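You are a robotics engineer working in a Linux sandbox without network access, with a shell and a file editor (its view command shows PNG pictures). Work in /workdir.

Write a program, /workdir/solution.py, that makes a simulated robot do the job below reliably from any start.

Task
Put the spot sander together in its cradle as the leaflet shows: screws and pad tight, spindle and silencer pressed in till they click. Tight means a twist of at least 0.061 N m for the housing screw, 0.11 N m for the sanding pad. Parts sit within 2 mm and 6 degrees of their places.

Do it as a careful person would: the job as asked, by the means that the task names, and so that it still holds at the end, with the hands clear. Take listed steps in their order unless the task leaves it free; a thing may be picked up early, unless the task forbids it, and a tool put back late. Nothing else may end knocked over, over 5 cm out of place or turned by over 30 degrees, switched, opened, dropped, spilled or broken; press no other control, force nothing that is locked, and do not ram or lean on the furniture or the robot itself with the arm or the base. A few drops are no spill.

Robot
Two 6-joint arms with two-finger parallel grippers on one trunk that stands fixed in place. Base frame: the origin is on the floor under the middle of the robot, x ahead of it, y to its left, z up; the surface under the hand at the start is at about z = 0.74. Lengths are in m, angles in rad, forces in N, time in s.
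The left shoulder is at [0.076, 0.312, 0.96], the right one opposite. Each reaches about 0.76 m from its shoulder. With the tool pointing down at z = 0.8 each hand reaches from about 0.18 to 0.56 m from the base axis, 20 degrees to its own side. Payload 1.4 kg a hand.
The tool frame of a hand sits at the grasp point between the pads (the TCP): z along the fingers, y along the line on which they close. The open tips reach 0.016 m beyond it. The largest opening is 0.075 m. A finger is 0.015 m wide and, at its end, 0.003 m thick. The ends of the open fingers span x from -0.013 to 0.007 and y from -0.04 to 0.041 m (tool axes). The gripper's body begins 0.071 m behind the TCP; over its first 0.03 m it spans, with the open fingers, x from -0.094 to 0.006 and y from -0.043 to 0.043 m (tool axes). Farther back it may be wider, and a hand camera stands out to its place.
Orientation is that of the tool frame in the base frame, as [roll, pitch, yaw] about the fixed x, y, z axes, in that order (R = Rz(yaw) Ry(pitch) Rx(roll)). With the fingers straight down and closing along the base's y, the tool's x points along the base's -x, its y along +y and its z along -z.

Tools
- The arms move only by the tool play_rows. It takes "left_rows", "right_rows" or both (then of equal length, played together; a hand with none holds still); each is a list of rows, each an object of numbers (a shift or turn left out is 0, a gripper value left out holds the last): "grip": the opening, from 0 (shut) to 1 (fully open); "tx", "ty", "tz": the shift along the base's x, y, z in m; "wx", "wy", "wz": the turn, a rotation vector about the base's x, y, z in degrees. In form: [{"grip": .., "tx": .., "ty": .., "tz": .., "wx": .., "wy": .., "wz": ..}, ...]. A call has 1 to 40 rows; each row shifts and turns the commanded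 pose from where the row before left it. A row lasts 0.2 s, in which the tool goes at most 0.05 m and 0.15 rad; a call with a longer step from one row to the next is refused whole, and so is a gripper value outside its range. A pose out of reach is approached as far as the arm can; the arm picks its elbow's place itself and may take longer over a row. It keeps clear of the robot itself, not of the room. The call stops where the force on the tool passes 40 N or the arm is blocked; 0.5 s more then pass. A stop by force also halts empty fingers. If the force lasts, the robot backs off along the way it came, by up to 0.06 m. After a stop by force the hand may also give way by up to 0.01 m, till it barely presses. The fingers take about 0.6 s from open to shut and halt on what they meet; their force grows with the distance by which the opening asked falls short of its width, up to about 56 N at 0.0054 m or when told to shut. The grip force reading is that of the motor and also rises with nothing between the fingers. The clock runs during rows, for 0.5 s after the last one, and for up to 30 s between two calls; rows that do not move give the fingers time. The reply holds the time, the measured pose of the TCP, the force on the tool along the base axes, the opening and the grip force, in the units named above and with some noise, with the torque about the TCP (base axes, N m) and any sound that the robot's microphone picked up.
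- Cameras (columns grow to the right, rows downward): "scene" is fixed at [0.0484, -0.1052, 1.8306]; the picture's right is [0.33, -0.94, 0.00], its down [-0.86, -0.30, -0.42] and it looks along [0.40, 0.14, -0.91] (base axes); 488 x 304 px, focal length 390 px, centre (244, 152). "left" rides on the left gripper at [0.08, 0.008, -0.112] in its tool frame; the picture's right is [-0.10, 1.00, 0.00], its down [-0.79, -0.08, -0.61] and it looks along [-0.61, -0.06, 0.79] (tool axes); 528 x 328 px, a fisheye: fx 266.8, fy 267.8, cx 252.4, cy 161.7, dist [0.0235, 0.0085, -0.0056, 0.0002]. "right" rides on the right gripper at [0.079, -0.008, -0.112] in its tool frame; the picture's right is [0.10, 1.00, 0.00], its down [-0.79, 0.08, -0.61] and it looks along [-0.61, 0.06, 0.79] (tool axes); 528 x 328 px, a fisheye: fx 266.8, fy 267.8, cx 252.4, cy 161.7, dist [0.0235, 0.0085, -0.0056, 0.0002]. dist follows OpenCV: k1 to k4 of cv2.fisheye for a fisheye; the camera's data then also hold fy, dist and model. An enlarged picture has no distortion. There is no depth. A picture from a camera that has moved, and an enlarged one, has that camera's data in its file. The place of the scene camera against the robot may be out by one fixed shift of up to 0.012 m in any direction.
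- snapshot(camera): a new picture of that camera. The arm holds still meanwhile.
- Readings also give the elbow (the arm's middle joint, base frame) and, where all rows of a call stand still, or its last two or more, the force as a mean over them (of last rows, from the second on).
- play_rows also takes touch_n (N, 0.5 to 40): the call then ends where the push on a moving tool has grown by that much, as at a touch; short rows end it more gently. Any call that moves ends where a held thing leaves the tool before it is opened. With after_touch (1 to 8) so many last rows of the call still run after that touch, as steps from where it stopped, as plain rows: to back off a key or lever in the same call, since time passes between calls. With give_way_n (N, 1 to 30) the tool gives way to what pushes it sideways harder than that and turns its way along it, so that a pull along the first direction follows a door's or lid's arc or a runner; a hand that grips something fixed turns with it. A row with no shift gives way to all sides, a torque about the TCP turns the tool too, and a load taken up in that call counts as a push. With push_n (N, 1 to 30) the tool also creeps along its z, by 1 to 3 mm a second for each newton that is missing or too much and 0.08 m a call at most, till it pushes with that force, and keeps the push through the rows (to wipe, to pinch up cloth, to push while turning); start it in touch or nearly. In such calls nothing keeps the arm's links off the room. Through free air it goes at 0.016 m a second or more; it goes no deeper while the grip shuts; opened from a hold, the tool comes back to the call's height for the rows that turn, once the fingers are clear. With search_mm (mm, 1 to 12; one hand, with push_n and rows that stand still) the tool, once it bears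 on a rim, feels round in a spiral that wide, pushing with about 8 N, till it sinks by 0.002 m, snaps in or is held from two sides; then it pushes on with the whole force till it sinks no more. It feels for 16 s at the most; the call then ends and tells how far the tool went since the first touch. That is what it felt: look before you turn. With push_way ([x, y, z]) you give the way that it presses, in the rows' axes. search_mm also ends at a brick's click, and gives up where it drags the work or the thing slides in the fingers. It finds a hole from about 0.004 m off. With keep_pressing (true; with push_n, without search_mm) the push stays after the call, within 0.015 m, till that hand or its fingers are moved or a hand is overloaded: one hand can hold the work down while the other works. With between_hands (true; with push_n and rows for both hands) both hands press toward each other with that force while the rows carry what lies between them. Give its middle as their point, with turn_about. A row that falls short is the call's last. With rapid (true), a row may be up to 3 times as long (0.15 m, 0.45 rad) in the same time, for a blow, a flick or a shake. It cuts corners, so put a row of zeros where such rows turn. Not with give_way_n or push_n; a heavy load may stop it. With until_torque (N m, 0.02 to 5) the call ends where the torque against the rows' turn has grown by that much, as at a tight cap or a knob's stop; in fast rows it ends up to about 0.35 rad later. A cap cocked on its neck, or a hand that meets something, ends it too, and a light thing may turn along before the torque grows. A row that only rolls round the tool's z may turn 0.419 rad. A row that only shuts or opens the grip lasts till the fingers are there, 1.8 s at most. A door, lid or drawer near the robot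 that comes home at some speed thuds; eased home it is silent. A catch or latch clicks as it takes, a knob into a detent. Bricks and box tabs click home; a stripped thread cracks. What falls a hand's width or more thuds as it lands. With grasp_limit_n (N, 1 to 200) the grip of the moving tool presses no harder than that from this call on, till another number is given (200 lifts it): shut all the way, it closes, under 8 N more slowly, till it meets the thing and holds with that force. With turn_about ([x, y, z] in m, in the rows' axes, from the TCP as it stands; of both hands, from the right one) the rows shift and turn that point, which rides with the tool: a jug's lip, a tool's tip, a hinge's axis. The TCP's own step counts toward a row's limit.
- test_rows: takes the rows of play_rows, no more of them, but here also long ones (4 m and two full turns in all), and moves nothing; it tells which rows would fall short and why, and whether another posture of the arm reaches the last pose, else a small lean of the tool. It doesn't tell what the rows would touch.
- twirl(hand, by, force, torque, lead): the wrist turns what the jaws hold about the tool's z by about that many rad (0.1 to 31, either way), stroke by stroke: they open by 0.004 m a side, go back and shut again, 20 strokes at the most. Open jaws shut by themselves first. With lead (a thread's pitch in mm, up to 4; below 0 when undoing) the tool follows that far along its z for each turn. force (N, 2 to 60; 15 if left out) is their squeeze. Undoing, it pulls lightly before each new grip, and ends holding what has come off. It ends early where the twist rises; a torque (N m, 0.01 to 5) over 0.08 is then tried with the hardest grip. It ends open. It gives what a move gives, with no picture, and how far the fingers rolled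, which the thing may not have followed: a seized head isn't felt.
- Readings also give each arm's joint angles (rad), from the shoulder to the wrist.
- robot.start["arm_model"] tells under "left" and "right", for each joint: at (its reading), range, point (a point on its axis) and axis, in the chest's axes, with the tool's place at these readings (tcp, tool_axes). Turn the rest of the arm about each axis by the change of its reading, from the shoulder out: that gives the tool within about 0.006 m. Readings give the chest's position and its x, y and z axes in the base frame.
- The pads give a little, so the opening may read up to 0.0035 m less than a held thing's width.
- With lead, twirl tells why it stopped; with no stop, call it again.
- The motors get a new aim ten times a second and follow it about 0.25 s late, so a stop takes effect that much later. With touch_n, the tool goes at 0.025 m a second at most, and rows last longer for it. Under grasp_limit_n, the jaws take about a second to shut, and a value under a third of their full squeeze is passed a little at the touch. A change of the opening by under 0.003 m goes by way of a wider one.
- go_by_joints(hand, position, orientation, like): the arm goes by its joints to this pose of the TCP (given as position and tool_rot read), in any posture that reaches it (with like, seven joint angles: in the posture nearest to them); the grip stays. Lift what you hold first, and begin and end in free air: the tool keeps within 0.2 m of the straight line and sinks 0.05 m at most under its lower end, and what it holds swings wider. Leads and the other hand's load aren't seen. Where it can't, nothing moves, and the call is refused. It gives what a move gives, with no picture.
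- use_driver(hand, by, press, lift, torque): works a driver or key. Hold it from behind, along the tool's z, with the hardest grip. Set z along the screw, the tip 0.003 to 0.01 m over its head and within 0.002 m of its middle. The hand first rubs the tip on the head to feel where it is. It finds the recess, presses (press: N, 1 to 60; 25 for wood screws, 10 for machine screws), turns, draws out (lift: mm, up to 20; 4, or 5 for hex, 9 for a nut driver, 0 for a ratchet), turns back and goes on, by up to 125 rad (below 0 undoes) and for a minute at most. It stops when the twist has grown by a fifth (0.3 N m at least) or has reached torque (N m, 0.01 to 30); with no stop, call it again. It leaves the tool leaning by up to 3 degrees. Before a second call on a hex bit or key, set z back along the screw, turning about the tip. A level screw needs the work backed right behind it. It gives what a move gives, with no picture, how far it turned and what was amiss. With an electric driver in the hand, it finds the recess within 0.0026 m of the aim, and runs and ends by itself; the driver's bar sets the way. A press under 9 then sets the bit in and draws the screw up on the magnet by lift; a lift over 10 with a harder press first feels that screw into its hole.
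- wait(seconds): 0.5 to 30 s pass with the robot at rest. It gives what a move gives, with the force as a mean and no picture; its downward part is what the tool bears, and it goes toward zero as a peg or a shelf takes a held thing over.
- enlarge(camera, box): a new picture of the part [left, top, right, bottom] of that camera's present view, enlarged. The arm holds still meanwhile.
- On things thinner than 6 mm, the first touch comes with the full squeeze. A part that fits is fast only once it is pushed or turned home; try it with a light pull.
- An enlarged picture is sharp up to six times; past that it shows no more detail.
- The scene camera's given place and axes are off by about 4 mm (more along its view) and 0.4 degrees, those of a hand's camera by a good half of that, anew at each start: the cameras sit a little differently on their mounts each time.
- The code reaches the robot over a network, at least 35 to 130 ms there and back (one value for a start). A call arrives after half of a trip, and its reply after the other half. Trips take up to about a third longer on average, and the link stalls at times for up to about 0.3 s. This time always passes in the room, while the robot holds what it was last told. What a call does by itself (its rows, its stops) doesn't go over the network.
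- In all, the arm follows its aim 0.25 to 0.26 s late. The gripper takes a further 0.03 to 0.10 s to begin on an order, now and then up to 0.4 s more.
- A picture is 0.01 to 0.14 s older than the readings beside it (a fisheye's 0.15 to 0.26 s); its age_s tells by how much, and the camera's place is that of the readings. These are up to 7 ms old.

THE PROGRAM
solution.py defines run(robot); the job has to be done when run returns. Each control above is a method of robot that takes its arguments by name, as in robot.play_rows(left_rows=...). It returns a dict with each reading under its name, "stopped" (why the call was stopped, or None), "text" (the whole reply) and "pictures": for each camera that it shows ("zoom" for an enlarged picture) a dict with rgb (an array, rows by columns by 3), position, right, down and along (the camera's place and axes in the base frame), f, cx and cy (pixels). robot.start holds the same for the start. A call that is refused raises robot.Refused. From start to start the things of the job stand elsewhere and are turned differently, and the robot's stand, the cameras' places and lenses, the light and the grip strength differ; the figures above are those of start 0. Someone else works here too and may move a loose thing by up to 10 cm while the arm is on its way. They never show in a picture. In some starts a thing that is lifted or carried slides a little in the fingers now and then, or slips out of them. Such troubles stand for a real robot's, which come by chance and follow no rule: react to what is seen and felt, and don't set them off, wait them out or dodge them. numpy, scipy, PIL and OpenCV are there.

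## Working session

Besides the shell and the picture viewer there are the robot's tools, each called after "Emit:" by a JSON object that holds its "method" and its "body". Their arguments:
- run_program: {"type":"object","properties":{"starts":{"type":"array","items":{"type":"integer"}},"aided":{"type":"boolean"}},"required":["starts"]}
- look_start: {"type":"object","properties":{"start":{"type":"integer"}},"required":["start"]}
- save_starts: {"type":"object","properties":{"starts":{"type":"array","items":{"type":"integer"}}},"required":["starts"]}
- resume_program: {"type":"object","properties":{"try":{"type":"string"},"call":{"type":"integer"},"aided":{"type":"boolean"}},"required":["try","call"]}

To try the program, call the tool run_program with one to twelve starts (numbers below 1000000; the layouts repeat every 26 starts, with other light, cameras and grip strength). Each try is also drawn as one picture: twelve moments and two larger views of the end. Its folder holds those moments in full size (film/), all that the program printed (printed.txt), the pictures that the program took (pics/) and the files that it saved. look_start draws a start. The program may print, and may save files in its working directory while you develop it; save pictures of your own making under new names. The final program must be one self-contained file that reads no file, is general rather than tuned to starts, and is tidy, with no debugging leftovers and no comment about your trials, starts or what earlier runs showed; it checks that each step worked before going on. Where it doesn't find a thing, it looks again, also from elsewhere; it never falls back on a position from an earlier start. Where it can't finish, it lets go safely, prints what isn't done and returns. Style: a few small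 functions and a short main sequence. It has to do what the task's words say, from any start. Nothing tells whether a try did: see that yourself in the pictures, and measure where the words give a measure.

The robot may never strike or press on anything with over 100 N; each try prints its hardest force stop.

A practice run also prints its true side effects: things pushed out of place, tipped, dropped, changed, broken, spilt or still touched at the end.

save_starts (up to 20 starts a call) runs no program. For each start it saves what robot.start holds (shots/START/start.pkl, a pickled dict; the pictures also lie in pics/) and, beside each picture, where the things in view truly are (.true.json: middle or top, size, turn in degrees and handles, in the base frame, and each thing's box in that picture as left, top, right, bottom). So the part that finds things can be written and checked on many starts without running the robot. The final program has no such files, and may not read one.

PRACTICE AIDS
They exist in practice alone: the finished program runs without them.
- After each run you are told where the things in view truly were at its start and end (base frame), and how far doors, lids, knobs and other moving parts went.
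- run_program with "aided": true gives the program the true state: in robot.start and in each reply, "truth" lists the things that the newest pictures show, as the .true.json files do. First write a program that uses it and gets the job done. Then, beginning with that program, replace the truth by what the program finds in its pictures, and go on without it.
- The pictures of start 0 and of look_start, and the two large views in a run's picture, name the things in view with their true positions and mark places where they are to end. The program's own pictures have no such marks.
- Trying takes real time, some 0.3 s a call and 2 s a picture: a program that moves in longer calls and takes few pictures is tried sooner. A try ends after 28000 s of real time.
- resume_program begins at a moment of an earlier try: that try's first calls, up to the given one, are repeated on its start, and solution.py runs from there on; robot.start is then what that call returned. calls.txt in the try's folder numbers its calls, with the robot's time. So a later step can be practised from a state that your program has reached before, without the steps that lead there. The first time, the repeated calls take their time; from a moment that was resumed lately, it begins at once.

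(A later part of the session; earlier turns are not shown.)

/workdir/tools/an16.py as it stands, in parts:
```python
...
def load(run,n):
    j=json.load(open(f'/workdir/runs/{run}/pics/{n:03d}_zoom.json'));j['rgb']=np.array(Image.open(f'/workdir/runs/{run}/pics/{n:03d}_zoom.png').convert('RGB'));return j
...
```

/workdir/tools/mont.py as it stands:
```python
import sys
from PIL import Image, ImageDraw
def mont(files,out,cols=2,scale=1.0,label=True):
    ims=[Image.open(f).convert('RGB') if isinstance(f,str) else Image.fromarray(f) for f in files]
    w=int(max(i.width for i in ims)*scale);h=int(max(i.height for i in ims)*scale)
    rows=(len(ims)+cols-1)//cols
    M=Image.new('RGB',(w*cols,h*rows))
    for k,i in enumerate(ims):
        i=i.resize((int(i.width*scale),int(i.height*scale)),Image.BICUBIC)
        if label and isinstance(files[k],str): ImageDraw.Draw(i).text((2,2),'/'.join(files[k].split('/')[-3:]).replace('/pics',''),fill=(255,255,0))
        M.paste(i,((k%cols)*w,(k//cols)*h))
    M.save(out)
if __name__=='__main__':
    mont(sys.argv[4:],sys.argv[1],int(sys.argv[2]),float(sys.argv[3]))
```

```bash
cd /workdir; echo "=== 11"; awk '/===== 2 /,/END/' runs/023_start11/log.txt | cut -c1-190 | head -30; grep -E "ERRORS|found" runs/023_start11/log.txt | head -14 | cut -c1-250; echo "=== 4 pad"; awk '/===== 22 /,/END/' runs/023_start4/log.txt | grep -v "see \|TRUE" | cut -c1-150 | head -50
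```

```text
=== 11
73 ===== 2 fitting the bronze plate
73 ##### bronze plate left ease -inf direct False lean -30.0
73 TROUBLE no hand can take the bronze plate to its seat
78    see BRONZE_PLATE 0.24 220 [0.1 0.1 1.6 -0.3 0.5 -0.3]
78    see BRONZE_PLATE 0.25 233 [-4.1 -6.5 0.5 5.3 0.0 -6.6]
78    see BRONZE_PLATE 0.26 237 [6.3 4.9 5.2 1.5 2.2 0.1]
78    see BRONZE_PLATE 0.25 241 [-5.9 4.0 -3.0 1.4 1.1 7.7]
78    see BRONZE_PLATE 0.26 238 [3.3 2.1 1.0 0.0 0.7 -1.0]
78    see BRONZE_PLATE 0.25 247 [-7.0 -3.5 -4.6 2.5 1.8 8.8]
78    see BRONZE_PLATE 0.24 246 [-9.7 -1.9 -5.6 2.1 -1.8 5.6]
78    see BRONZE_PLATE 0.26 246 [-9.8 -2.4 -2.9 -0.9 0.3 -6.4]
78    result 0.24 220 [0.1 0.1 1.6 -0.3 0.5 -0.3]
143 TROUBLE not to be seen: bronze plate
206 TROUBLE not to be seen: bronze plate
269 TROUBLE not to be seen: bronze plate
269 FAILED 2 not to be seen: bronze plate 
272 END real 983 cpu 168 sim 379.9
16    found 0 first bearing 0.86 [-186.2 115.5 0.0 0.0 0.0 -0.1]
16    found 0 bronze plate 0.82 [-145.3 -17.7 0.0 -0.0 -0.0 -157.9]
16    found 0 rotor 0.8 [-43.1 331.3 0.0 0.0 0.0 -13.6]
16    found 0 second bearing 0.72 [-27.8 106.7 0.0 0.0 0.0 -0.3]
21    found 1 vane rack 0.91 [59.9 239.9 -0.0 0.0 0.0 0.2]
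21    found 1 grey plate 0.72 [91.0 -65.8 0.0 0.0 0.0 12.6]
27    found 2 housing 0.9 [-131.8 -423.8 0.0 0.0 0.0 19.0]
27    found 2 spindle 0.64 [-158.9 -350.5 4.9 -61.0 57.7 77.8]
32    found 3 pad rack 0.95 [80.4 -290.4 0.0 0.0 0.0 -0.1]
32    found 3 screw rack 0.85 [-24.9 -300.4 -0.0 0.0 0.0 -0.0]
38    found 4 cylinder 0.51 [-146.7 -15.4 0.0 -0.0 -0.0 -157.5]
47 ERRORS first 0,1,0 | bronz -1,2,-0 | rotor 0,-0,-0 | cylin 385,270,83 | grey  -1,1,2 | secon -0,0,0 | housi 1,1,-0 | spind -2,1,6 | vaneR 0,0,0 | screR -0,0,-0 | pad R -0,0,-0
=== 4 pad
1185 ===== 22 tightening the pad
1185 ##### screw down pad right 156 lean 30.0
1191    stroke 8 None [-0.7 0.5 -7.5 -0.0 -0.3 0.3] w 60.8 turned 152 off [-0.41 -1.22 -6.33] 
1198    stroke 8 None [-1.1 -1.0 -10.6 -0.3 0.2 0.1] w 60.4 turned 152 off [-2.74 -0.15 -9.55] 
1204    stroke 8 None [-4.5 0.9 5.5 1.0 0.4 -0.2] w 0.0 turned 0 off [-4.6   1.17  5.56] 
1211    stroke 8 None [-0.2 -2.0 -10.5 -0.7 0.6 0.1] w 60.8 turned 152 off [-3.62  1.28 -8.98] 
1214    result 0.96 142 [-0.2 -0.1 2.3 1.0 0.6 0.0]
1219    stroke 8 None [0.6 -1.7 -3.9 -0.3 0.0 -0.1] w 60.4 turned 152 off [-2.35  1.6  -3.59] 
1224    stroke 8 None [-0.2 -0.7 -5.8 -0.3 0.2 -0.2] w 60.4 turned 152 off [-1.92  0.65 -4.17] 
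1229    stroke 8 None [-0.0 -0.5 -0.3 0.2 -0.2 0.2] w 60.0 turned 152 off [-0.38  0.78  0.62] 
1232    result 0.96 146 [-0.4 -0.0 0.6 0.9 0.4 0.0]
1237    stroke 8 None [-0.8 -1.7 1.8 0.1 -0.2 -0.1] w 59.7 turned 152 off [-1.11 -0.21  4.12] 
1240    result 0.97 146 [-0.5 0.1 -0.1 0.7 0.2 0.0]
1240    tighten right 120 lean 18.0
1245    stroke 12 0.2 [0.5 0.3 0.5 -0.1 0.2 0.2] w 42.9 turned 92 off [21.14 -4.18  6.7 ] 
1248    result 0.98 152 [-0.3 0.1 -0.1 0.7 -0.1 0.0]
1253    stroke 12 0.2 [0.9 -0.2 -2.8 -0.2 0.2 -0.0] w 60.0 turned 88 off [-7.55 -0.97  0.17] 
1256    result 0.98 151 [-0.3 0.1 -0.1 0.7 -0.3 0.0]
1261    stroke 12 0.2 [0.9 -0.2 0.2 0.1 -0.2 0.0] w 60.0 turned 92 off [ 4.92 -1.06  2.65] 
1264    result 0.98 152 [-0.2 0.1 -0.1 0.8 -0.3 0.1]
1268    stroke 12 0.2 [0.6 -1.3 -1.4 -0.0 0.2 0.0] w 59.3 turned 88 off [-9.81 -0.08  1.07] 
1271    result 0.97 152 [-0.2 0.1 -0.1 0.9 -0.3 0.1]
1275    stroke 12 0.2 [0.3 -1.5 -1.1 -0.1 0.1 -0.2] w 60.0 turned 88 off [-6.76 -0.23  0.01] 
1278    result 0.98 152 [-0.2 0.1 -0.1 0.9 -0.3 0.1]
1282    stroke 12 0.2 [0.3 -0.9 -3.5 -0.2 0.2 0.1] w 60.0 turned 88 off [-7.07 -0.56 -1.26] 
1285    result 0.98 152 [-0.2 0.1 -0.1 0.9 -0.3 0.1]
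1288    stroke 12 0.2 [-0.2 -0.3 -0.8 -0.4 -0.3 0.1] w 44.5 turned 92 off [19.91 -3.91  3.3 ] 
1291    result 0.98 152 [-0.1 0.1 -0.1 0.7 0.0 0.1]
1296    stroke 12 0.2 [-0.0 0.0 -0.3 0.1 0.1 0.1] w 59.3 turned 92 off [ 8.25 -0.75  2.67] 
1299    result 0.98 152 [-0.0 0.1 -0.0 0.9 -0.2 0.1]
1302    stroke 12 0.2 [0.6 -0.1 3.2 0.0 -0.3 0.2] w 59.7 turned 92 off [-4.02 -0.03  2.62] 
1305    result 0.98 152 [0.0 0.1 -0.1 0.9 -0.2 0.1]
1308    stroke 12 0.2 [0.7 0.7 1.8 0.1 -0.2 0.1] w 59.7 turned 92 off [-1.79 -0.79  2.96] 
1311    result 0.98 152 [0.0 0.1 -0.0 0.9 -0.2 0.1]
1314    stroke 12 0.2 [0.4 -1.4 -0.1 -0.1 0.3 -0.1] w 59.7 turned 92 off [-7.39 -0.21  1.09] 
1317    result 0.98 152 [0.0 0.1 -0.1 0.9 -0.2 0.1]
1322   ! stopped in row 4 (right hand): the torque grew by the amount asked; the commanded pose is now the measured one
1322    stroke 12 0.2 [-0.1 -0.9 -2.0 -0.1 0.3 0.2] w 60.0 turned 0 off [ 0.44 -0.38 -1.67] stopped in row 4 (right hand): the torque grew by the amou
1325    result 0.97 151 [0.1 0.1 -0.1 0.8 0.1 0.1]
1329    stroke 12 0.2 [2.8 0.3 13.7 0.1 -0.3 0.1] w 0.0 turned 0 off [ 2.84  0.3  13.73] 
1332    result 0.98 151 [0.1 0.1 -0.1 0.8 0.1 0.0]
1337    stroke 12 0.2 [4.3 1.5 16.0 0.5 -1.2 -0.1] w 0.0 turned 0 off [ 4.63  1.67 16.02] 
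1340    result 0.98 151 [0.1 0.1 -0.1 0.8 0.1 -0.0]
1345    stroke 12 0.2 [5.3 1.1 11.9 0.7 -1.1 0.1] w 0.0 turned 0 off [ 5.6   1.37 11.96] 
1348    result 0.98 152 [0.1 0.1 -0.2 0.8 0.1 -0.0]
1353    stroke 12 0.2 [6.4 2.3 12.4 1.0 -1.7 0.0] w 0.0 turned 0 off [ 6.89  2.56 12.46] 
1356    result 0.95 151 [0.1 0.1 -0.1 0.9 0.0 -0.0]
1361    stroke 12 0.2 [-0.2 -0.8 1.8 0.1 0.3 -0.0] w 52.8 turned 92 off [16.92 -1.91  6.22] 
1364    result 0.96 151 [0.1 0.1 -0.1 0.9 -0.1 -0.0]
1367    stroke 12 0.2 [0.7 0.3 0.5 0.1 0.1 0.0] w 59.7 turned 92 off [-3.51 -0.39  3.56] 
```

```bash
cd /workdir; grep -l crack runs/023_start*/log.txt; for s in 19 3 5 6 ; do echo "=== $s"; awk '/===== 13 /,/===== 16 /' runs/023_start$s/log.txt | grep -E "=====|seat ease|down |home|held|TROUBLE|result|width" | cut -c1-110 | sed 's/  */ /g' | head -52; done
```

```text
=== 19
403 ===== 13 fitting the screw
408 width 6.7 in hand err [0.6 0.0 -1.1]
410 seat ease 0.9 heading 71.71 lean 11.47
418 down 0 out 1.41 across 0.31 in by 0.3 [ 0.74 -0.03 0.13]
420 down 1 out 1.59 across 0.63 in by 0.3 [ 1.33 -0.21 0.1 ]
422 down 2 out 0.38 across 0.94 in by 12.1 [ 1.89 -0.61 -0.79]
424 home 3.0 out 0.33 across 0.27 height 4.6 [ 0.39 0.04 -0.46]
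428 result 0.93 62 [-0.0 0.1 4.6 -0.4 -0.0 0.0]
428 ===== 14 fitting the screw
434 width 7.0 in hand err [-1.6 0.0 -1.0]
436 seat ease 0.75 heading 28.45 lean 19.89
454 down 0 out 3.86 across 0.32 in by 1.3 [ 1.37 -1.29 -0.15]
456 down 1 out 1.73 across 0.45 in by 9.4 [ 1.74 -2.05 -0.14]
458 held [0.45, 0.67] [0.7 -0.3 2.4 -0.0 -0.8 -0.0]
458 home 3.0 out 2.38 across 0.75 height 0.8 [ 0.59 -0.15 0.43]
462 result 0.93 63 [0.0 0.0 4.8 -0.4 -0.2 -0.0]
462 ===== 15 fitting the screw
471 width 7.0 in hand err [-0.6 0.0 -2.2]
473 seat ease 0.93 heading -11.84 lean 10.15
487 down 0 out 0.70 across -0.36 in by 4.6 [-0.29 -0.29 0.06]
489 home 3.0 out 0.46 across -0.38 height 5.0 [-0.17 -0.02 0.14]
493 result 0.93 60 [0.0 -0.0 4.7 -0.0 0.1 -0.0]
493 ===== 16 tightening a screw
=== 3
476 ===== 13 fitting the screw
481 width 7.0 in hand err [0.1 -0.0 -0.8]
483 seat ease 0.23 heading 61.39 lean 26.78
497 down 0 out 1.27 across -0.21 in by 0.1 [ 0.11 -0.05 -0.18]
499 down 1 out -0.33 across 0.14 in by 2.8 [ 0.74 -0.49 -0.21]
501 home 3.0 out -0.25 across 0.48 height 9.4 [-0.31 0.11 -0.26]
504 home 3.0 out -0.11 across -0.25 height 4.7 [-0.51 0.14 -1.08]
508 result 0.81 65 [-0.0 0.0 5.1 0.2 0.0 0.0]
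508 ===== 14 fitting the screw
513 width 6.8 in hand err [-1.1 0.0 -2.3]
515 seat ease 0.32 heading 31.93 lean 13.23
533 down 0 out 1.58 across 0.19 in by 0.1 [ 0.18 -0.42 -0.17]
535 down 1 out -1.60 across 0.24 in by 0.8 [-0.17 0.09 -0.21]
539 down 0 out 2.62 across -0.39 in by 0.2 [-0.05 -0.26 -0.14]
541 down 1 out -0.69 across -0.28 in by 1.2 [ 0.31 -0.66 -0.21]
543 down 2 out -2.50 across -0.22 in by 3.8 [ 0.49 -0.63 0.14]
552 down 0 out -1.17 across 0.11 in by 2.9 [-0.03 0.35 -0.06]
554 home 3.0 out -0.18 across 0.04 height 9.5 [-0.35 0.67 -0.24]
557 held [0.53, 0.71] [2.3 -0.3 1.1 0.0 1.8 0.1]
557 home 3.0 out 1.94 across 0.04 height 3.5 [ 0.68 -0.83 -0.74]
561 result 0.9 62 [-0.0 0.0 4.7 -0.3 -0.3 0.0]
561 ===== 15 fitting the screw
566 width 6.8 in hand err [0.9 -0.0 0.0]
568 seat ease 0.2 heading -21.45 lean 34.61
586 down 0 out -2.19 across 3.64 in by -0.8 [-0.57 0.92 0.21]
594 down 0 out 0.76 across -0.08 in by 3.6 [-0.08 -0.29 -0.05]
596 home 3.0 out 0.34 across -0.93 height 5.5 [-0.3 0.17 -0.21]
600 result 0.9 65 [0.0 -0.0 4.9 0.1 -0.2 0.0]
600 ===== 16 tightening a screw
=== 5
428 ===== 13 fitting the screw
434 width 7.0 in hand err [-0.7 -0.0 -0.6]
436 seat ease 0.4 heading -71.52 lean 33.94
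448 down 0 out 0.62 across -0.45 in by 0.9 [-0.45 0.08 -0.39]
450 down 1 out -1.85 across 0.23 in by 0.8 [ 0.02 0.41 -0.85]
462 down 0 out 1.95 across 1.02 in by 1.0 [-0.54 -0.55 0.03]
464 down 1 out -0.62 across 0.77 in by 1.0 [-0.84 -0.48 -0.11]
466 down 2 out -0.80 across 1.67 in by 9.0 [-1.42 -1.4 -0.3 ]
468 home 3.0 out -1.03 across 1.42 height 5.2 [-0.38 0.17 0.19]
472 result 0.73 68 [0.0 -0.0 5.4 -0.6 0.1 -0.0]
472 ===== 14 fitting the screw
478 width 7.0 in hand err [-1.3 0.0 -1.6]
480 seat ease -0.13 heading 40.38 lean 22.08
488 down 0 out 0.29 across 0.01 in by 5.8 [ 0.21 -0.21 0.03]
490 home 3.0 out 0.31 across 0.12 height 6.3 [ 0.27 -0.14 0.12]
494 result 0.93 65 [0.0 0.0 4.9 -0.3 -0.1 0.0]
494 ===== 15 fitting the screw
500 width 7.0 in hand err [-0.2 0.0 0.5]
502 seat ease -0.25 heading 57.35 lean 35.78
512 down 0 out -0.01 across -0.08 in by 2.1 [ 0.7 0.12 -0.16]
514 home 3.0 out -0.11 across 0.59 height 5.5 [ 0.5 0.49 -0.14]
518 result 0.86 65 [0.0 0.0 5.0 0.2 -0.1 -0.0]
518 ===== 16 tightening a screw
=== 6
355 ===== 13 fitting the screw
360 width 7.0 in hand err [-0.4 0.0 -0.6]
362 seat ease 0.57 heading 83.94 lean 23.9
372 down 0 out -0.13 across 0.02 in by 2.7 [ 0.46 0.35 -0.03]
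374 home 3.0 out -0.37 across 0.04 height 8.4 [ 0.23 0.48 -0.13]
377 home 3.0 out 0.08 across 0.32 height 4.8 [ 0.18 -0.07 -0.2 ]
381 result 0.91 65 [-0.0 0.0 5.2 -0.1 0.1 0.0]
381 ===== 14 fitting the screw
386 width 6.6 in hand err [-0.6 0.0 -1.6]
388 seat ease 0.72 heading 28.13 lean 16.24
406 down 0 out 2.24 across -0.05 in by 7.7 [ 0.88 -1.16 0.05]
408 held [0.48, 0.6] [-0.5 -1.9 2.3 -0.2 -1.9 -0.5]
408 home 3.0 out 0.61 across 1.82 height 0.5 [-0.05 1.08 -0.39]
412 result 0.92 63 [-0.0 0.0 4.8 -0.6 -0.0 -0.0]
412 ===== 15 fitting the screw
417 width 7.0 in hand err [-0.4 -0.0 -0.5]
419 seat ease 0.7 heading -27.3 lean 23.53
427 down 0 out -0.13 across -0.08 in by 5.7 [0.05 0.19 0.19]
429 home 3.0 out 0.08 across -0.13 height 8.8 [0.04 0.4 0.25]
432 home 3.0 out 1.51 across -0.89 height 5.3 [ 0.06 -0.4 -0.33]
436 result 0.94 64 [0.0 -0.0 5.0 0.1 -0.1 0.0]
436 ===== 16 tightening a screw
```

```bash
cd /workdir; cat src/c_models.py | sed -n 1,147p | cut -c1-200
```

```text
# ---------------------------------------------------------------- the bench and the parts
# The bench frame stands on the table under the sander's axis, with the handle along -y.

PINS = [polar(23.5, a) for a in (30, 150)]
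SCREW_HOLES = [polar(32.8, a) for a in (90, 210, 330)]
SILENCER_HOLE = (0, -66.05)
VANE_PLACES, SCREW_PLACES = (-68, -34, 0, 34, 68), (100, 68, 36)


def cradle_shape():
    s = Shape(2.5).box((119.5, 169.6), 0, 11.1, (0, -15), edges='t')
    for side in (-1, 1):
        s.ring(3.9, 12.4, (48 * side, 58.2)).ring(3.9, 12.4, (48 * side, -88.4))
        s.box((13.7, 23.8), 12.5, 33.7, (21.63 * side, -68.05))
    for a in (90, 200, 340):
        s.box((15.74, 27.8), 12.5, 33.7, polar(46.65, a), a)
    return s


def head_shape():
    s = Shape(2.0).disc(38, 12, 38, rims=(1,), wall=False).bore(14.2, 35, 38, rims=(0, 1)).bore(6.45, 20, 35)
    for at in SCREW_HOLES:
        s.bore(2.5, 20, 38, at, dark=1)
    for at in PINS:
        s.disc(1.8, 38, 71, at, rims=())
    s.box((28, 46.8), 12, 36.6, (0, -60.5), edges='t').bore(5.26, 20, 36.6, SILENCER_HOLE, dark=1)
    return s.box((7.5, 7.2), 38, 45, (0, -34.5), edges='').box((18, 50), 14, 34, (0, -108), edges='')


def pinned_shape(height):
    s = Shape().disc(27.9, 0, height)
    for at in PINS:
        s.bore(2.2, 0, height, at, dark=1)
    return s


def rotor_shape():
    s = Shape(1).disc(16, 2, 22, rims=()).disc(9, 0, 2, rims=(), wall=False).bore(6.33, 0, 22, dark=1)
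    s.ring(16, 2, gaps=(72 * DEG, 2.4)).ring(16, 22, gaps=(72 * DEG, 2.4))
    for a in range(0, 360, 72):
        R = rot((0, 0, a * DEG))
        s.box((9, 3.56), 0, 22, polar(12.64, a), a, edges='', hollow=True)
        s.line(R @ [8.14, -1.78, 22], R @ [8.14, 1.78, 22], R[:, 0])
        for y in (-1.78, 1.78):
            s.line(R @ [8.14, y, 22], R @ [15.9, y, 22], -np.sign(y) * R[:, 1]).line(R @ [15.9, y, 2], R @ [15.9, y, 22])
    return s


def vane_shape():
    s = Shape(0.8).box((7.5, 2.9), 0, 19)
    for x in (-3.75, 3.75) * 3:
        s.line((x, -1.45, 0), (x, 1.45, 0))
    return s


def housing_shape():
    s = Shape(2).disc(38, 0, 44).disc(18, 44, 55.6).bore(6.63, 0, 55.6, dark=1).bore(28.3, -1, 40, rims=())
    for at in SCREW_HOLES:
        s.bore(2.44, 0, 44, at, dark=1)
    for side in (-1, 1):
        s.line((1.6 * side, -19, 44.1), (1.6 * side, -37.5, 44.1), (side, 0, 0))
    return s


def rack_shapes():
    vanes = Shape(2).box((24, 170), 0, 13.85, edges='ts')
    for y in VANE_PLACES:
        vanes.box((8.2, 3.6), 7, 14, (0, y), edges='t', hollow=True)
    screws = Shape(2.5).box((40, 240), 0, 45, edges='ts').bore(6.4, 0, 45, (0, -65), dark=1).bore(5.5, 36, 45, (0, -2), dark=1)
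    for y in SCREW_PLACES:
        screws.bore(2.8, 9, 45, (0, y), dark=1)
    return vanes, screws, Shape(2.5).box((36, 170), 0, 43.8, edges='ts').bore(4.5, 36, 43.8, (0, 45), dark=1)


CRADLE, HEAD = cradle_shape(), head_shape()
VANE_RACK, SCREW_RACK, PAD_RACK = rack_shapes()
HEX_KEY = Shape().box((70, 25), 102, 130, (-1, -53), edges='').disc(5, 40, 110, (0, -53), rims=(), wall=False)
LEAFLET = Shape().hull([(x, y, z) for x, z in ((-5, 0), (148, 265), (200, 0)) for y in (-215, 215)])
TRUNK = Shape().box((390, 900), -100, 140, edges='')

BEARING = Shape(1).disc(13.8, 0, 8).bore(6.56, 0, 8, rims=(0, 1)).ring(11.83, 8, dark=1).ring(8.55, 8, dark=-1)
BRONZE_PLATE = pinned_shape(8).bore(9.5, 0, 8)
GREY_PLATE = pinned_shape(8).bore(14.45, 3, 8, rims=(0, 1)).bore(6.75, 0, 3)
CYLINDER = pinned_shape(20).bore(18.86, 0, 20, (0, -2), rims=(0, 1))
ROTOR, HOUSING = rotor_shape(), housing_shape()
VANE = vane_shape()
SCREW = Shape(0.8).disc(2.4, 0, 50.2, rims=()).ring(2.35, 0.1).ring(2.35, 0.11).disc(4, 50.2, 55)
SPINDLE = Shape().disc(6.09, 4, 60.3, rims=()).disc(4, 0, 4, rims=(), wall=False).disc(19.8, 60.3, 75.9, rims=(0,))
SPINDLE.ring(19.5, 75.9).bore(4.85, 67, 75.9)
SILENCER = Shape(1).disc(5, 0, 9.1, rims=(0,)).disc(8.05, 9.1, 13.1).disc(7, 13.1, 28, rims=(1,))
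PAD = Shape(2).disc(4, 0, 14.5, rims=()).disc(31, 14.5, 26.9)


# ---------------------------------------------------------------- the hand, in the tool frame

FINGER_SECTIONS = np.array([(16, 5.6, -4.5, 2.2), (3, 6.9, -14.6, 4.6), (-12, 7.6, -26, 7), (-25, 8.2, -37, 11.5),
                            (-45, 9.2, -58, 19), (-60, 10, -94, 23)])


def finger_shape(side):
    """A finger with its pad at y = 0. A section is its z, the x of its two edges and its thickness."""
    s = Shape(1)
    corners = np.array([[(x, y * side, z) for x in (front, back) for y in (0, thick)] for z, front, back, thick in FINGER_SECTIONS])
    for a, b in zip(corners, corners[1:]):
        s.hull(np.vstack([a, b]))
    outer = np.array([(6.3, 3.18, 14.8), (6.9, 4.88, 3), (7.3, 6.05, -5), (7.6, 6.92, -12), (8.2, 11.45, -25)])
    inner = np.array([(5.6, 0.53, 16), (-4.5, 0.16, 16), (-23, 0.16, -8), (-36, 0.96, -25)])
    for points, dark in ((outer * (1, side, 1), -side), (inner * (1, side, 1), side)):
            s.line(a, b, (0, dark, 0))
    for _ in range(3):
        s.line((5.6, 0.3 * side, 16), (5.6, 1.3 * side, 16), -UP)
    return s


FINGERS = {side: finger_shape(side) for side in (-1, 1)}
PALM = Shape().box((112, 100), -78, -56, (-40, 0), edges='').disc(32, -200, -78, (-44, 0), rims=(), wall=False)
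CAMERA = Shape().box((110, 40), -136, -102, (48, 0), edges='')
LINK = Shape().disc(55, -50, 50)


def fingers(width):
    return [(FINGERS[side], flat(y=side * width / 2)) for side in (-1, 1)]


def finger_balls():
    """Balls (x, y, z, radius) that fill the finger on the +y side."""
    balls = []
    for z in (15, 13, 10.5, 8, 5, 2, -1, -4, -8, -12, -17, -22, -28, -35, -43, -52):
        front, back, thick = (np.interp(-z, -FINGER_SECTIONS[:, 0], FINGER_SECTIONS[:, k]) for k in (1, 2, 3))
        r = min(thick / 2, 5)
        for y in {r, thick - r}:
            balls += [(x, y, z, r) for x in np.linspace(front - r, back + r, int((front - back) / max(2.2, 1.3 * r)) + 1)]
    return np.array(balls) * MM


FINGER_BALLS = finger_balls()
PALM_BALLS = np.array([(x, y, -68, 12) for x in range(0, -91, -15) for y in range(-48, 49, 16)]
                      + [(x, 0, -122, 10) for x in range(-5, 76, 10)] + [(85, y, -118, 16) for y in (-8, 8)]
                      + [(-44, 0, z, 40) for z in (-110, -140, -170, -200)]) * MM


def hand_balls(width):
    finger = FINGER_BALLS + [0, width / 2, 0, 0]
    return np.vstack([finger, finger * [1, -1, 1, 1], PALM_BALLS])
```

```bash
cd /workdir; awk '/===== 16 /,/===== 19 /' runs/023_start19/log.txt | grep -v "see " | cut -c1-130 | sed 's/  */ /g' | awk '/TRUE/{next} {print}' | head -75; ls runs/023_start19/o0[56]*SCREW.jpg | head -30 | xargs -n1 basename | tr '\n' ' '
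```

```text
493 ===== 16 tightening a screw
493 ##### screw down screw right 160 lean 0.0
497 stroke 20 None [-0.6 0.3 -2.0 -0.1 0.4 0.1] w 7.0 turned 156 off [ 2.1 -0.34 -2.18] 
502 stroke 20 None [0.1 -0.5 -1.9 -0.0 -0.1 -0.1] w 7.3 turned 156 off [ 0.72 0.55 -2.4 ] 
507 stroke 20 None [-0.4 0.7 -0.8 0.1 0.2 0.2] w 7.0 turned 156 off [ 1.39 -0.09 -0.56] 
510 result 0.85 58 [-0.0 0.1 3.0 -0.2 -0.5 0.0]
513 stroke 20 None [-0.9 -0.4 -1.8 -0.2 0.1 0.3] w 7.3 turned 156 off [ 1.78 -0.63 -2.18] 
518 stroke 20 None [-1.0 -0.2 -1.8 -0.2 0.1 0.1] w 7.6 turned 156 off [ 2.28 -0.85 -1.7 ] 
523 stroke 20 None [0.3 -0.9 -1.5 0.1 0.0 -0.2] w 7.0 turned 156 off [ 0.71 -0.21 -2.18] 
526 result 0.83 58 [-0.0 0.1 1.6 -0.1 -0.3 0.0]
529 stroke 20 None [-0.1 -0.4 -0.9 0.0 0.4 0.1] w 7.3 turned 156 off [ 1.62 0.11 -0.7 ] 
534 stroke 20 None [0.0 -0.2 -1.5 -0.3 0.1 0.1] w 7.0 turned 156 off [ 1.85 -0.26 -0.61] 
537 result 0.88 48 [0.0 0.1 0.6 -0.7 0.2 -0.0]
540 stroke 20 None [0.2 -0.9 -1.1 -0.1 -0.1 0.0] w 7.3 turned 156 off [ 1.31 -0.37 0.66] 
543 result 0.9 41 [-0.1 0.1 0.1 -0.3 -0.9 0.0]
543 tighten right 160 lean 0.0
547 stroke 56 0.12 [-0.0 -0.0 -1.1 -0.2 -0.2 0.0] w 6.7 turned 92 off [ 1.01 -0.65 0.74] 
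552 stroke 56 0.12 [0.0 0.2 0.6 0.0 0.1 -0.3] w 7.0 turned 92 off [1.84 0.24 3.34] 
557 stroke 56 0.12 [-0.1 0.1 0.2 -0.0 -0.1 0.1] w 6.7 turned 92 off [1.37 0.01 1.86] 
562 stroke 56 0.12 [-0.5 -0.3 -0.6 -0.1 0.3 -0.2] w 7.0 turned 92 off [ 0.9 -0.17 1.74] 
567 stroke 56 0.12 [-0.4 -0.0 -0.0 0.1 -0.0 -0.1] w 6.7 turned 92 off [1.63 0.14 2.27] 
572 stroke 56 0.12 [-0.3 0.5 -0.9 -0.1 0.3 0.1] w 7.0 turned 92 off [1.65 0.21 1.26] 
577 stroke 56 0.12 [0.0 -0.3 0.5 0.1 -0.0 -0.2] w 6.2 turned 92 off [1.47 0.26 2.64] 
582 stroke 56 0.12 [-0.2 -0.2 -0.0 -0.1 -0.0 -0.1] w 7.0 turned 92 off [1.15 0.09 2.27] 
587 ! stopped in row 15 (right hand): the torque grew by the amount asked; the commanded pose is now the measured one
587 stroke 56 0.12 [-0.3 -0.7 -1.3 -0.0 0.2 0.1] w 6.7 turned 52 off [0.17 0.06 0.92] stopped in row 15 (right hand): the torqu
590 result 0.89 39 [-0.1 0.2 -1.1 -1.0 -0.8 0.0]
593 ! stopped in row 4 (right hand): the torque grew by the amount asked; the commanded pose is now the measured one
593 stroke 56 0.12 [0.3 0.2 0.1 0.0 0.1 0.2] w 6.2 turned 4 off [0.65 0.92 3.96] stopped in row 4 (right hand): the torque grew
596 result 0.93 37 [-0.1 0.2 -1.7 -1.2 -0.5 0.0]
599 ! stopped in row 4 (right hand): the torque grew by the amount asked; the commanded pose is now the measured one
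599 stroke 56 0.12 [0.2 -0.6 -0.7 0.1 -0.1 0.1] w 6.7 turned 4 off [0.72 0.23 3.42] stopped in row 4 (right hand): the torque g
602 result 0.92 37 [-0.2 0.3 -2.0 -1.2 -0.9 0.0]
603 result 0.94 35 [-0.2 0.3 -2.1 -1.2 -0.8 0.0]
603 == saved 16 screw real 2787 sim 986.5
603 ===== 17 tightening a screw
603 ##### screw down screw right 196 lean 30.0
607 stroke 20 None [0.1 -1.0 -1.7 -0.1 -0.2 0.3] w 7.3 turned 192 off [-0.19 -0.64 -2.55] 
612 stroke 20 None [-0.5 -0.8 -1.7 -0.1 -0.1 0.2] w 7.3 turned 192 off [ 0.12 -1.34 -2.84] 
615 result 0.91 63 [-0.0 0.1 3.7 -0.7 -0.5 0.0]
618 stroke 20 None [-0.3 -0.2 -1.2 -0.0 -0.1 0.1] w 7.3 turned 192 off [ 0.04 -2.48 -1.81] 
623 stroke 20 None [-0.5 -1.1 -2.1 0.1 0.1 -0.1] w 7.0 turned 192 off [-0.76 0.12 -2.4 ] 
626 result 0.89 61 [-0.0 0.1 3.0 -0.9 -0.6 -0.0]
629 stroke 20 None [-0.1 -0.4 -0.9 -0.0 -0.1 0.1] w 7.0 turned 192 off [-0.52 -0.66 -1.63] 
634 stroke 20 None [0.2 -0.8 -0.4 -0.1 0.1 -0.1] w 7.3 turned 192 off [-0.25 0.52 -1.26] 
637 result 0.89 59 [-0.0 0.1 2.2 -0.8 -0.5 -0.0]
640 stroke 20 None [0.2 -0.6 0.4 0.3 -0.1 0.1] w 7.0 turned 192 off [ 0.24 -0.58 -0.82] 
645 stroke 20 None [0.5 -0.3 0.1 -0.1 -0.4 -0.3] w 7.0 turned 192 off [ 0.35 0.16 -0.48] 
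648 result 0.84 59 [-0.0 0.2 1.3 -0.8 -0.3 -0.0]
651 stroke 20 None [-0.0 -0.1 -0.2 -0.0 0.0 -0.2] w 7.0 turned 192 off [ 0.34 -0.64 0.14] 
654 result 0.9 59 [0.0 0.2 0.7 -0.8 -0.4 -0.0]
657 stroke 20 None [-0.5 -0.1 -0.6 0.0 0.1 -0.0] w 7.0 turned 192 off [ 0.02 -0.95 0.82] 
660 result 0.91 41 [0.0 0.2 0.2 -0.8 -0.4 -0.0]
660 tighten right 56 lean 0.0
664 ! stopped in row 3 (right hand): the torque grew by the amount asked; the commanded pose is now the measured one
664 stroke 56 0.12 [0.4 0.4 0.0 -0.1 0.1 0.0] w 7.0 turned 0 off [-0.23 0.15 1.83] stopped in row 3 (right hand): the torque 
667 result 0.91 41 [0.0 0.2 -0.4 -0.2 0.1 -0.0]
671 stroke 56 0.12 [0.3 0.9 1.4 0.1 0.1 -0.3] w 6.7 turned 52 off [0.2 2.58 3.62] 
676 ! stopped in row 10 (right hand): the torque grew by the amount asked; the commanded pose is now the measured one
676 stroke 56 0.12 [0.3 0.5 0.3 0.1 -0.0 -0.2] w 7.0 turned 32 off [-0.43 0.85 2.55] stopped in row 10 (right hand): the torq
679 result 0.93 39 [0.0 0.3 -0.8 -0.2 0.1 -0.0]
682 stroke 56 0.12 [0.9 -0.5 -0.6 -0.0 -0.2 0.5] w 6.5 turned 52 off [-0.28 2.22 2.13] 
687 stroke 56 0.12 [0.1 0.0 0.7 0.0 -0.0 -0.1] w 6.2 turned 52 off [0.08 1.64 3.46] 
692 ! stopped in row 14 (right hand): the torque grew by the amount asked; the commanded pose is now the measured one
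692 stroke 56 0.12 [0.4 -0.2 0.5 -0.1 0.0 0.2] w 6.2 turned 48 off [-0.46 1.08 3.06] stopped in row 14 (right hand): the torq
695 result 0.93 39 [0.0 0.3 -1.0 -0.2 0.0 -0.0]
699 ! stopped in row 7 (right hand): the torque grew by the amount asked; the commanded pose is now the measured one
699 stroke 56 0.12 [-0.4 0.2 -0.9 -0.0 0.2 0.4] w 7.0 turned 20 off [-0.38 0.78 2.09] stopped in row 7 (right hand): the torq
702 result 0.92 39 [0.0 0.3 -1.1 -0.1 0.1 -0.0]
706 ! stopped in row 4 (right hand): the torque grew by the amount asked; the commanded pose is now the measured one
706 stroke 56 0.12 [-0.3 0.7 -0.4 -0.1 -0.0 0.2] w 6.7 turned 4 off [-0.67 0.44 2.81] stopped in row 4 (right hand): the torq
709 result 0.94 39 [0.0 0.3 -1.1 0.2 0.2 -0.0]
710 result 0.93 39 [0.1 0.3 -1.0 0.1 0.2 -0.0]
710 == saved 17 screw real 3398 sim 1201.8
710 ===== 18 tightening a screw
o0510_SCREW.jpg o0526_SCREW.jpg o0537_SCREW.jpg o0543_SCREW.jpg o0590_SCREW.jpg o0596_SCREW.jpg o0602_SCREW.jpg o0603_SCREW.jpg o0615_SCREW.jpg o0626_SCREW.jpg o0637_SCREW.jpg o0648_SCREW.jpg o0654_SCREW.jpg o0660_SCREW.jpg o0667_SCREW.jpg o0679_SCREW.jpg o0695_SCREW.jpg 
```

```bash
cd /workdir; grep -E "slipped|left the tool" runs/01[5-9]*/log.txt runs/02*/log.txt | cut -c1-200 | awk -F: '{c[$1]++; if(c[$1]<=3) print}' | head -30; echo; for s in 1; do awk '/===== 4 /,/===== 5 /' runs/023_start$s/log.txt | grep -v "see " | cut -c1-150 | head -24;  awk '/===== 10 /,/END/' runs/023_start$s/log.txt | grep -v "see " | cut -c1-150 | head -24; done
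```

```text
runs/017_start1/log.txt:157   ! stopped in row 14 (right hand): the held thing left the tool; the commanded pose is now the measured one
runs/019_start3/log.txt:208   ! stopped in row 10 (left hand): the held thing left the tool; the commanded pose is now the measured one
runs/020_start12/log.txt:235   ! stopped in row 9 (right hand): the held thing left the tool; the commanded pose is now the measured one
runs/020_start12/log.txt:244   ! stopped in row 10 (right hand): the held thing left the tool; the commanded pose is now the measured one
runs/020_start12/log.txt:252   ! stopped in row 11 (right hand): the held thing left the tool; the commanded pose is now the measured one
runs/020_start14/log.txt:229   ! stopped in row 27 (right hand): the held thing left the tool; the commanded pose is now the measured one
runs/020_start14/log.txt:238   ! stopped in row 4 (right hand): the held thing left the tool; the commanded pose is now the measured one
runs/020_start15/log.txt:226   ! stopped in row 10 (right hand): the held thing left the tool; the commanded pose is now the measured one
runs/020_start3/log.txt:24   ! stopped in row 3 (left hand): the held thing left the tool; the commanded pose is now the measured one
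runs/020_start3/log.txt:26   ! stopped in row 1 (left hand): the held thing left the tool; the commanded pose is now the measured one
runs/020_start3/log.txt:143   ! stopped in row 8 (right hand): the held thing left the tool; the commanded pose is now the measured one
runs/022_start1/log.txt:136   ! stopped in row 8 (right hand): the held thing left the tool; the commanded pose is now the measured one
runs/022_start1/log.txt:136 TROUBLE the cylinder slipped out of the fingers
runs/022_start3/log.txt:96   ! stopped in row 8 (left hand): the held thing left the tool; the commanded pose is now the measured one
runs/022_start3/log.txt:96 TROUBLE the rotor slipped out of the fingers
runs/023_start1/log.txt:139   ! stopped in row 29 (right hand): the held thing left the tool; the commanded pose is now the measured one
runs/023_start1/log.txt:139 TROUBLE the cylinder slipped out of the fingers
runs/023_start1/log.txt:315   ! stopped in row 11 (right hand): the held thing left the tool; the commanded pose is now the measured one
runs/023_start10/log.txt:347   ! stopped in row 26 (left hand): the held thing left the tool; the commanded pose is now the measured one
runs/023_start10/log.txt:347    stroke 56 0.12 [-0.4 -0.8 0.9 -0.3 -0.1 0.6] w 0.0 turned 96 off [5.21 2.16 4.93] stopped in row 26 (left hand): the held thing left the tool;
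runs/023_start10/log.txt:352   ! stopped in row 23 (left hand): the held thing left the tool; the commanded pose is now the measured one
runs/023_start3/log.txt:410   ! stopped in row 1 (left hand): the held thing left the tool; the commanded pose is now the measured one
runs/023_start4/log.txt:1425   ! stopped in row 26 (right hand): the held thing left the tool; the commanded pose is now the measured one
runs/023_start4/log.txt:1425    stroke 12 0.2 [0.2 -0.7 3.3 0.2 -0.0 -0.0] w 38.4 turned 92 off [12.66 -6.7   9.54] stopped in row 26 (right hand): the held thing left the tool
runs/023_start4/log.txt:1466   ! stopped in row 26 (right hand): the held thing left the tool; the commanded pose is now the measured one
runs/023_start8/log.txt:360   ! stopped in row 13 (left hand): the held thing left the tool; the commanded pose is now the measured one
runs/023_start8/log.txt:360    stroke 56 0.12 [-0.1 0.0 0.5 -0.1 -0.2 -0.1] w 0.0 turned 40 off [-2.93 -1.88  6.17] stopped in row 13 (left hand): the held thing left the tool;
runs/023_start8/log.txt:390   ! stopped in row 13 (left hand): the held thing left the tool; the commanded pose is now the measured one

120 ===== 4 fitting the cylinder
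120 ##### cylinder right ease 0.56 direct False lean -6.0
122    located [-0.6 2.0 0.0 -0.1 0.0 -0.1]
124    width 55.4 in hand err [0.2 0.0 0.1]
126    held [0.88] [-0.9 -0.1 0.1 -0.1 -0.2 0.3]
126    better place [(np.float64(1.1199086379574545), np.int64(67))] [-190.0 100.0 0.0 0.0 0.0 168.0]
131 ##### cylinder right ease 0.93 direct True lean 18.0
134    located [1.3 0.6 0.1 0.1 0.2 0.2]
136    width 55.3 in hand err [-1.9 -0.0 -2.8]
138    held [0.85] [-1.7 0.4 -0.4 0.1 -0.5 -0.0]
138    seat ease 0.84 heading -23.65 lean 17.53
139   ! stopped in row 29 (right hand): the held thing left the tool; the commanded pose is now the measured one
139 TROUBLE the cylinder slipped out of the fingers
143    result 0.28 236 [-0.1 0.1 -1.7 -3.1 -1.6 -2.6]
148    found 0 cylinder 0.8 [-152.5 5.1 0.0 0.0 0.0 16.4]
148 ##### cylinder right ease 1.11 direct True lean 18.0
150    located [-0.1 -0.5 0.0 0.0 0.0 -0.9]
153    width 55.4 in hand err [-1.0 -0.0 -0.2]
155    held [0.79] [-0.3 0.5 0.1 -0.2 0.1 0.0]
155    seat ease 0.88 heading 28.22 lean 17.99
159    miss out -1.19 across -0.65 z -2.8 [0.72 0.35 0.12] False [-5. 10.  4. -5. -8.  4.]
161    miss out -0.89 across 1.30 z -0.6 [-0.03  0.17 -0.34] False [-10.   5.  23. -20.   4.  -3.]
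163    miss out 1.48 across -0.03 z 1.3 [-0.2  -0.44  0.44] True [ -7.   5.  26. -21.   7.   3.]
165    miss out -0.61 across 1.17 z 0.6 [0.02 0.   0.27] True [ -7.   5.  23. -21.   5.  -1.]
305 ===== 10 fitting the grey plate
305 ##### grey plate right ease 1.05 direct True lean 18.0
308    located [-2.6 -0.4 -0.0 -0.2 0.1 -0.5]
312    width 55.0 in hand err [-0.9 -0.0 -0.9]
314    held [0.76] [0.6 0.3 -0.1 0.3 0.2 -0.1]
314    seat ease 0.88 heading 3.87 lean 18.03
315   ! stopped in row 11 (right hand): the held thing left the tool; the commanded pose is now the measured one
315 TROUBLE the grey plate slipped out of the fingers
380 TROUBLE not to be seen: grey plate
443 TROUBLE not to be seen: grey plate
506 TROUBLE not to be seen: grey plate
506 FAILED 10 not to be seen: grey plate 
509 END real 1624 cpu 199 sim 704.7
```

```bash
cd /workdir; for s in 0 1 2 3 4 5 6 7 8 10 19; do echo -n "$s: "; awk '/=====/{name=$6 $7; st=$3} /held \[/{ if ($0 ~ /held/) { n=split($0,a,"] \\["); split(a[2],v," "); d=sqrt(v[1]^2+v[2]^2+v[3]^2); if (d>2.2) printf "%s(%s) %.1f,%.1f,%.1f r%.1f; ", name,$1,v[1],v[2],v[3],v[5] } }' runs/023_start$s/log.txt | cut -c1-420; echo; done; cat src/j_survey.py
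```

```text
0: 
1: bronzeplate(80) -3.5,0.3,-1.2 r-0.3; 

2: screw(596) -2.0,3.5,-0.8 r-2.2; 

3: screw(557) 2.3,-0.3,1.1 r1.8; 

4: firstbearing(48) -2.3,0.1,-0.5 r-0.6; screw(525) -9.7,-0.2,-5.5 r-8.2; 

5: 
6: bronzeplate(69) -2.1,0.3,2.5 r0.2; screw(408) -0.5,-1.9,2.3 r-1.9; 

7: firstbearing(50) -2.3,-0.1,0.3 r0.2; secondbearing(179) -2.0,-0.1,1.5 r-0.8; housing(221) -2.3,0.5,-0.5 r-0.2; housing(234) -2.3,-0.2,-1.2 r-0.4; screw(274) -0.6,3.2,0.2 r-0.2; screw(277) -11.9,1.9,-0.5 r-11.3; screw(399) 2.6,-0.8,-1.2 r3.2; screw(418) -0.6,0.8,-3.9 r2.5; screw(421) 6.6,-1.0,4.0 r2.9; spindle(633) 1.3,0.2,-1.9 r-0.7; 

8: bronzeplate(71) -2.5,-0.1,0.3 r-0.2; 

10: secondbearing(166) -2.7,0.1,0.2 r0.4; 

19: secondbearing(312) -2.9,-0.5,0.8 r0.4; screw(458) 0.7,-0.3,2.4 r-0.8; spindle(831) 1.9,-0.9,-1.4 r1.2; 



# ---------------------------------------------------------------- finding things on the table

CELL = 0.1
CELLS = np.array([(x, y, 0) for x in np.arange(0.28, 0.85, CELL) for y in np.arange(-0.65, 0.66, CELL)])
LOOKOUTS = [(x, y * side, distance, lean) for y in (0.27, 0.08, 0.46) for side in (1, -1)
            for x, distance, lean in ((0.38, 0.36, -5), (0.63, 0.44, 16))]


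def from_above(views, middle, size=1200, pixel=0.6 * MM):
    """Views from one place of a camera, joined into one that looks straight down on the table round the middle."""
    eye = views[0].T[:3, 3]
    T = pose(eye, np.diag([1.0, -1.0, -1.0]))
    cx, cy = (eye - middle)[:2] * [1, -1] / pixel + size / 2
    lens = np.array([[eye[2] / pixel, 0, cx - 0.5], [0, eye[2] / pixel, cy - 0.5], [0, 0, 1]])
    rgb = np.full((size, size, 3), np.median(views[0].rgb, (0, 1)), np.uint8)
    for view in views:
        own = np.array([[view.f, 0, view.centre[0]], [0, view.f, view.centre[1]], [0, 0, 1]])
        cv2.warpPerspective(view.rgb, own @ view.T[:3, :3].T @ T[:3, :3] @ np.linalg.inv(lens), (size, size), rgb,
                            cv2.INTER_LINEAR | cv2.WARP_INVERSE_MAP, cv2.BORDER_TRANSPARENT)
    joined = View(dict(rgb=rgb, f=lens[0, 0], cx=cx, cy=cy), T)
    joined.blockers = views[0].blockers
    return joined


def overview(bench, lookout, calibrated=True):
    """A hand's view of the table from one of the lookouts, and the cells of the table that it shows."""
    x, y, distance, lean = lookout
    arm = bench.arms[y < 0]
    middle = np.array([x, y, TABLE]) + arm.model.base
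    bench.park(bench.other(arm))
    bench.travel(arm, bench.viewpoint(arm, middle, distance, 0, lean * DEG), 0)
    if calibrated:
        with suppress(Trouble):
            bench.sight(arm, radius=0.11, reach=0.015)
    width, height = arm.optics['size']
    views = [arm.enlarge(np.array([arm.optics['cx'] + k * 0.25 * width, 0]), 0.28 * height) for k in (-1, 1, 0)]
    cells = CELLS + TABLE * UP + arm.model.base
    shown = np.any([view.inside(view.pixels(cells), -60) for view in views], 0) & (np.abs(cells - middle).max(1) < 0.36)
    return from_above(views, middle), cells[shown]


def spot(view, group, rests, period, cells, slack=1, count=4):
    """The best few fits of a group that lies, in one of its rests, somewhere in these cells."""
    eye, guesses, blockers = view.T[:3, 3], [], view.blockers
    view.blockers = []
    for rest in rests:
        middle = carry(rest, group[0][0].middle)
        middle[2] = max(middle[2], 0.8 * carry(rest, group[0][0].high * UP)[2])
        for turn in np.arange(0, 360, 12) * DEG if rest[2, 2] < 0.9 else (0,):
            for cell in cells:
                T, p = flat(*cell[:2], 0, turn) @ shifted(rest, -middle * [1, 1, 0]), np.array([*cell[:2], middle[2]])
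                score, shift = best_shifts(view, group, T, 0.55 * CELL * view.f / carry(inv(view.T), p)[2])[0]
                ray = view.rays(view.pixels(p) + shift)
                moved = eye + ray * (p[2] - eye[2]) / ray[2]
                guesses.append((score, moved, shifted(T, moved - p)))
    view.blockers, fits, taken = blockers, [], []
    for _, p, T in sorted(guesses, key=lambda guess: -guess[0]):
        if len(fits) < count and sum(np.linalg.norm(p - other) < 0.02 for other in taken) < 1 + (T[2, 2] < 0.9):
            found = search(view, group, T, doubt((10, 10, 3 * slack), (slack, slack, 8)), 0.006, period, 0.6)
            view.blockers, shown = [], found.count
            shown /= max(len(view.edges(group, found.T, -1e9)), 1)
            view.blockers = blockers
            fits.append((found.match * min(shown + 0.3, 1), resting(found.T, T)))
            taken.append(p)
    return fits


def find_cradle(bench):
    """Puts the bench frame on the cradle, as the scene camera shows it or else a hand's."""
    def scene():
        picture = bench.robot.start['pictures']['scene']
        view = View(picture)
        half = min(0.3 * view.f / np.linalg.norm(AHEAD - view.T[:3, 3]), view.size.min() / 2)
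        middle = np.clip(view.pixels(AHEAD), half, view.size - half)
        view = View(bench.robot.enlarge(camera='scene', box=np.r_[middle - half, middle + half].tolist())['pictures']['zoom'])
        view.T = shifted(view.T, -AHEAD)
        cells = CELLS + TABLE * UP - AHEAD
        return view, cells[view.inside(view.pixels(cells), 0)]
    group = [(thing.shape, thing.T) for thing in bench.sander()]
    for lookout in (None, *LOOKOUTS[4:8]):
        view, cells = overview(bench, lookout, False) if lookout else scene()
        match, T = max(spot(view, group, [np.eye(4)], 0, cells, 4 if lookout else 1), key=lambda found: found[0], default=(0, None))
        log('cradle', match, fp(T))
        if match > 0.42:
            return bench.centre_on(T[:3, 3])
    raise Trouble('the cradle is not to be seen')


def find_leaflet(bench):
    """Places the leaflet, a white A3 sheet that leans back behind the cradle, where the scene picture shows its rim best."""
    view = View(bench.robot.start['pictures']['scene'])
    view.T = shifted(view.T, bench.arms[0].model.base)
    white = view.tone.min(2)

    def rim(inset):
        corners = np.array([(1, 1), (1, -1), (-1, -1), (-1, 1)]) * (np.array([0.1485, 0.21]) - inset) + [0.1485, 0]
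        up, across = np.vstack(np.linspace(corners, np.roll(corners, 1, 0), 16, endpoint=False)).T
        return np.c_[up * np.sin(30 * DEG), across, up * np.cos(30 * DEG)]
    best = np.array([0.2, 0, 0])
    for reach, steps in (((0.15, 0.3, 0.42), (25, 49, 17)), ((0.012, 0.012, 0.05), (9, 9, 9))):
        places = best + np.stack(np.meshgrid(*map(np.linspace, np.negative(reach), reach, steps)), -1).reshape(-1, 3)
        poses = np.array([flat(x, y, 0, yaw) for x, y, yaw in places])
        inner, outer = (view.pixels(carry(poses, rim(inset))) for inset in (0.007, -0.007))
        step = np.clip(view.sample(white, inner) - view.sample(white, outer), -0.4, 0.4) * view.inside(outer, 0)
        best = places[step.mean(1).argmax()]
    bench.leaflet.place = flat(*best[:2], 0, best[2])
    log('leaflet', step.mean(1).max(), fp(bench.leaflet.T))


def is_free(bench, thing, T):
    """Whether a thing could lie at T without reaching into another."""
    core = carry(T, thing.shape.middle)[None] + np.array([(*polar(0.5 * thing.shape.high[0], a), 0) for a in range(0, 360, 60)])
    return clearance(np.eye(4)[None], np.c_[core, np.zeros(6)], bench.obstacles(thing))[0] > 0


def survey(bench, things, near=None):
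    """Finds these racks and loose parts, from one lookout after another, the nearest to a given point first."""
    lookouts, sightings = LOOKOUTS, []
    if near is not None:
        lookouts = sorted(lookouts, key=lambda lookout: np.hypot(*(near - bench.arms[0].model.base)[:2] - lookout[:2]))
    for thing in things:
        thing.place = None
    for k, lookout in enumerate(lookouts):
        view, cells = overview(bench, lookout)
        view.blockers = view.blockers + [(shape, T, 1.5 * MM) for shape, T in bench.obstacles()]
        for thing in {thing.shape: thing for thing in things if thing.place is None}.values():
            group = thing.group + [(part.shape, part.rack.pose) for part in bench.standing_in(thing)[1:]]
            sightings += [(match, thing.shape, T) for match, T in spot(view, group, thing.rests, thing.period, cells)]
        for match, shape, T in sorted(sightings, key=lambda sighting: -sighting[0]):
            thing = next((thing for thing in things if thing.shape is shape and thing.place is None), None)
            if thing and match > (0.62 if k < 3 else 0.5 if k < len(lookouts) - 1 else 0.42) and is_free(bench, thing, T):
                thing.place = T
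                log('   found', k, thing.name, match, fp(T))
        missing = [thing.name for thing in things if thing.place is None]
        if not missing:
            return
    raise Trouble('not to be seen: ' + ', '.join(missing))
```

```bash
cd /workdir; python3 - <<'E'
import pickle,json,glob
for f in glob.glob('shots/11/pics/*scene*.true.json'):
    d=json.load(open(f))
    d=d if isinstance(d,list) else d.get('things',d)
    for x in d:
        if 'vane' not in x['name'] and 'screw' not in x['name']: print(x['name'],x.get('centre'),x.get('yaw'))
E
ls runs/023_start11/top* | head -6; python3 tools/mont.py v/a.png 3 0.4 $(ls runs/023_start11/top* | head -5) 
```

```text
ball bearing [0.482, 0.117, 0.744] 22.0
ball bearing [0.324, 0.126, 0.744] -35.0
bronze end plate [0.364, -0.006, 0.744] 112.0
slotted rotor [0.467, 0.341, 0.751] 130.0
motor cylinder [0.748, 0.265, 0.75] -165.0
grey end plate [0.6, -0.055, 0.744] -75.0
motor housing [0.379, -0.413, 0.768] -71.0
sander spindle [0.347, -0.303, 0.754] -171.0
exhaust silencer [0.485, -0.292, 0.79] -90.0
sanding pad [0.59, -0.235, 0.789] -90.0
tee handle hex key [0.589, -0.333, 0.806] -90.0
runs/023_start11/top0016.png
runs/023_start11/top0021.png
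runs/023_start11/top0027.png
runs/023_start11/top0032.png
runs/023_start11/top0038.png
runs/023_start11/top0083.png
```

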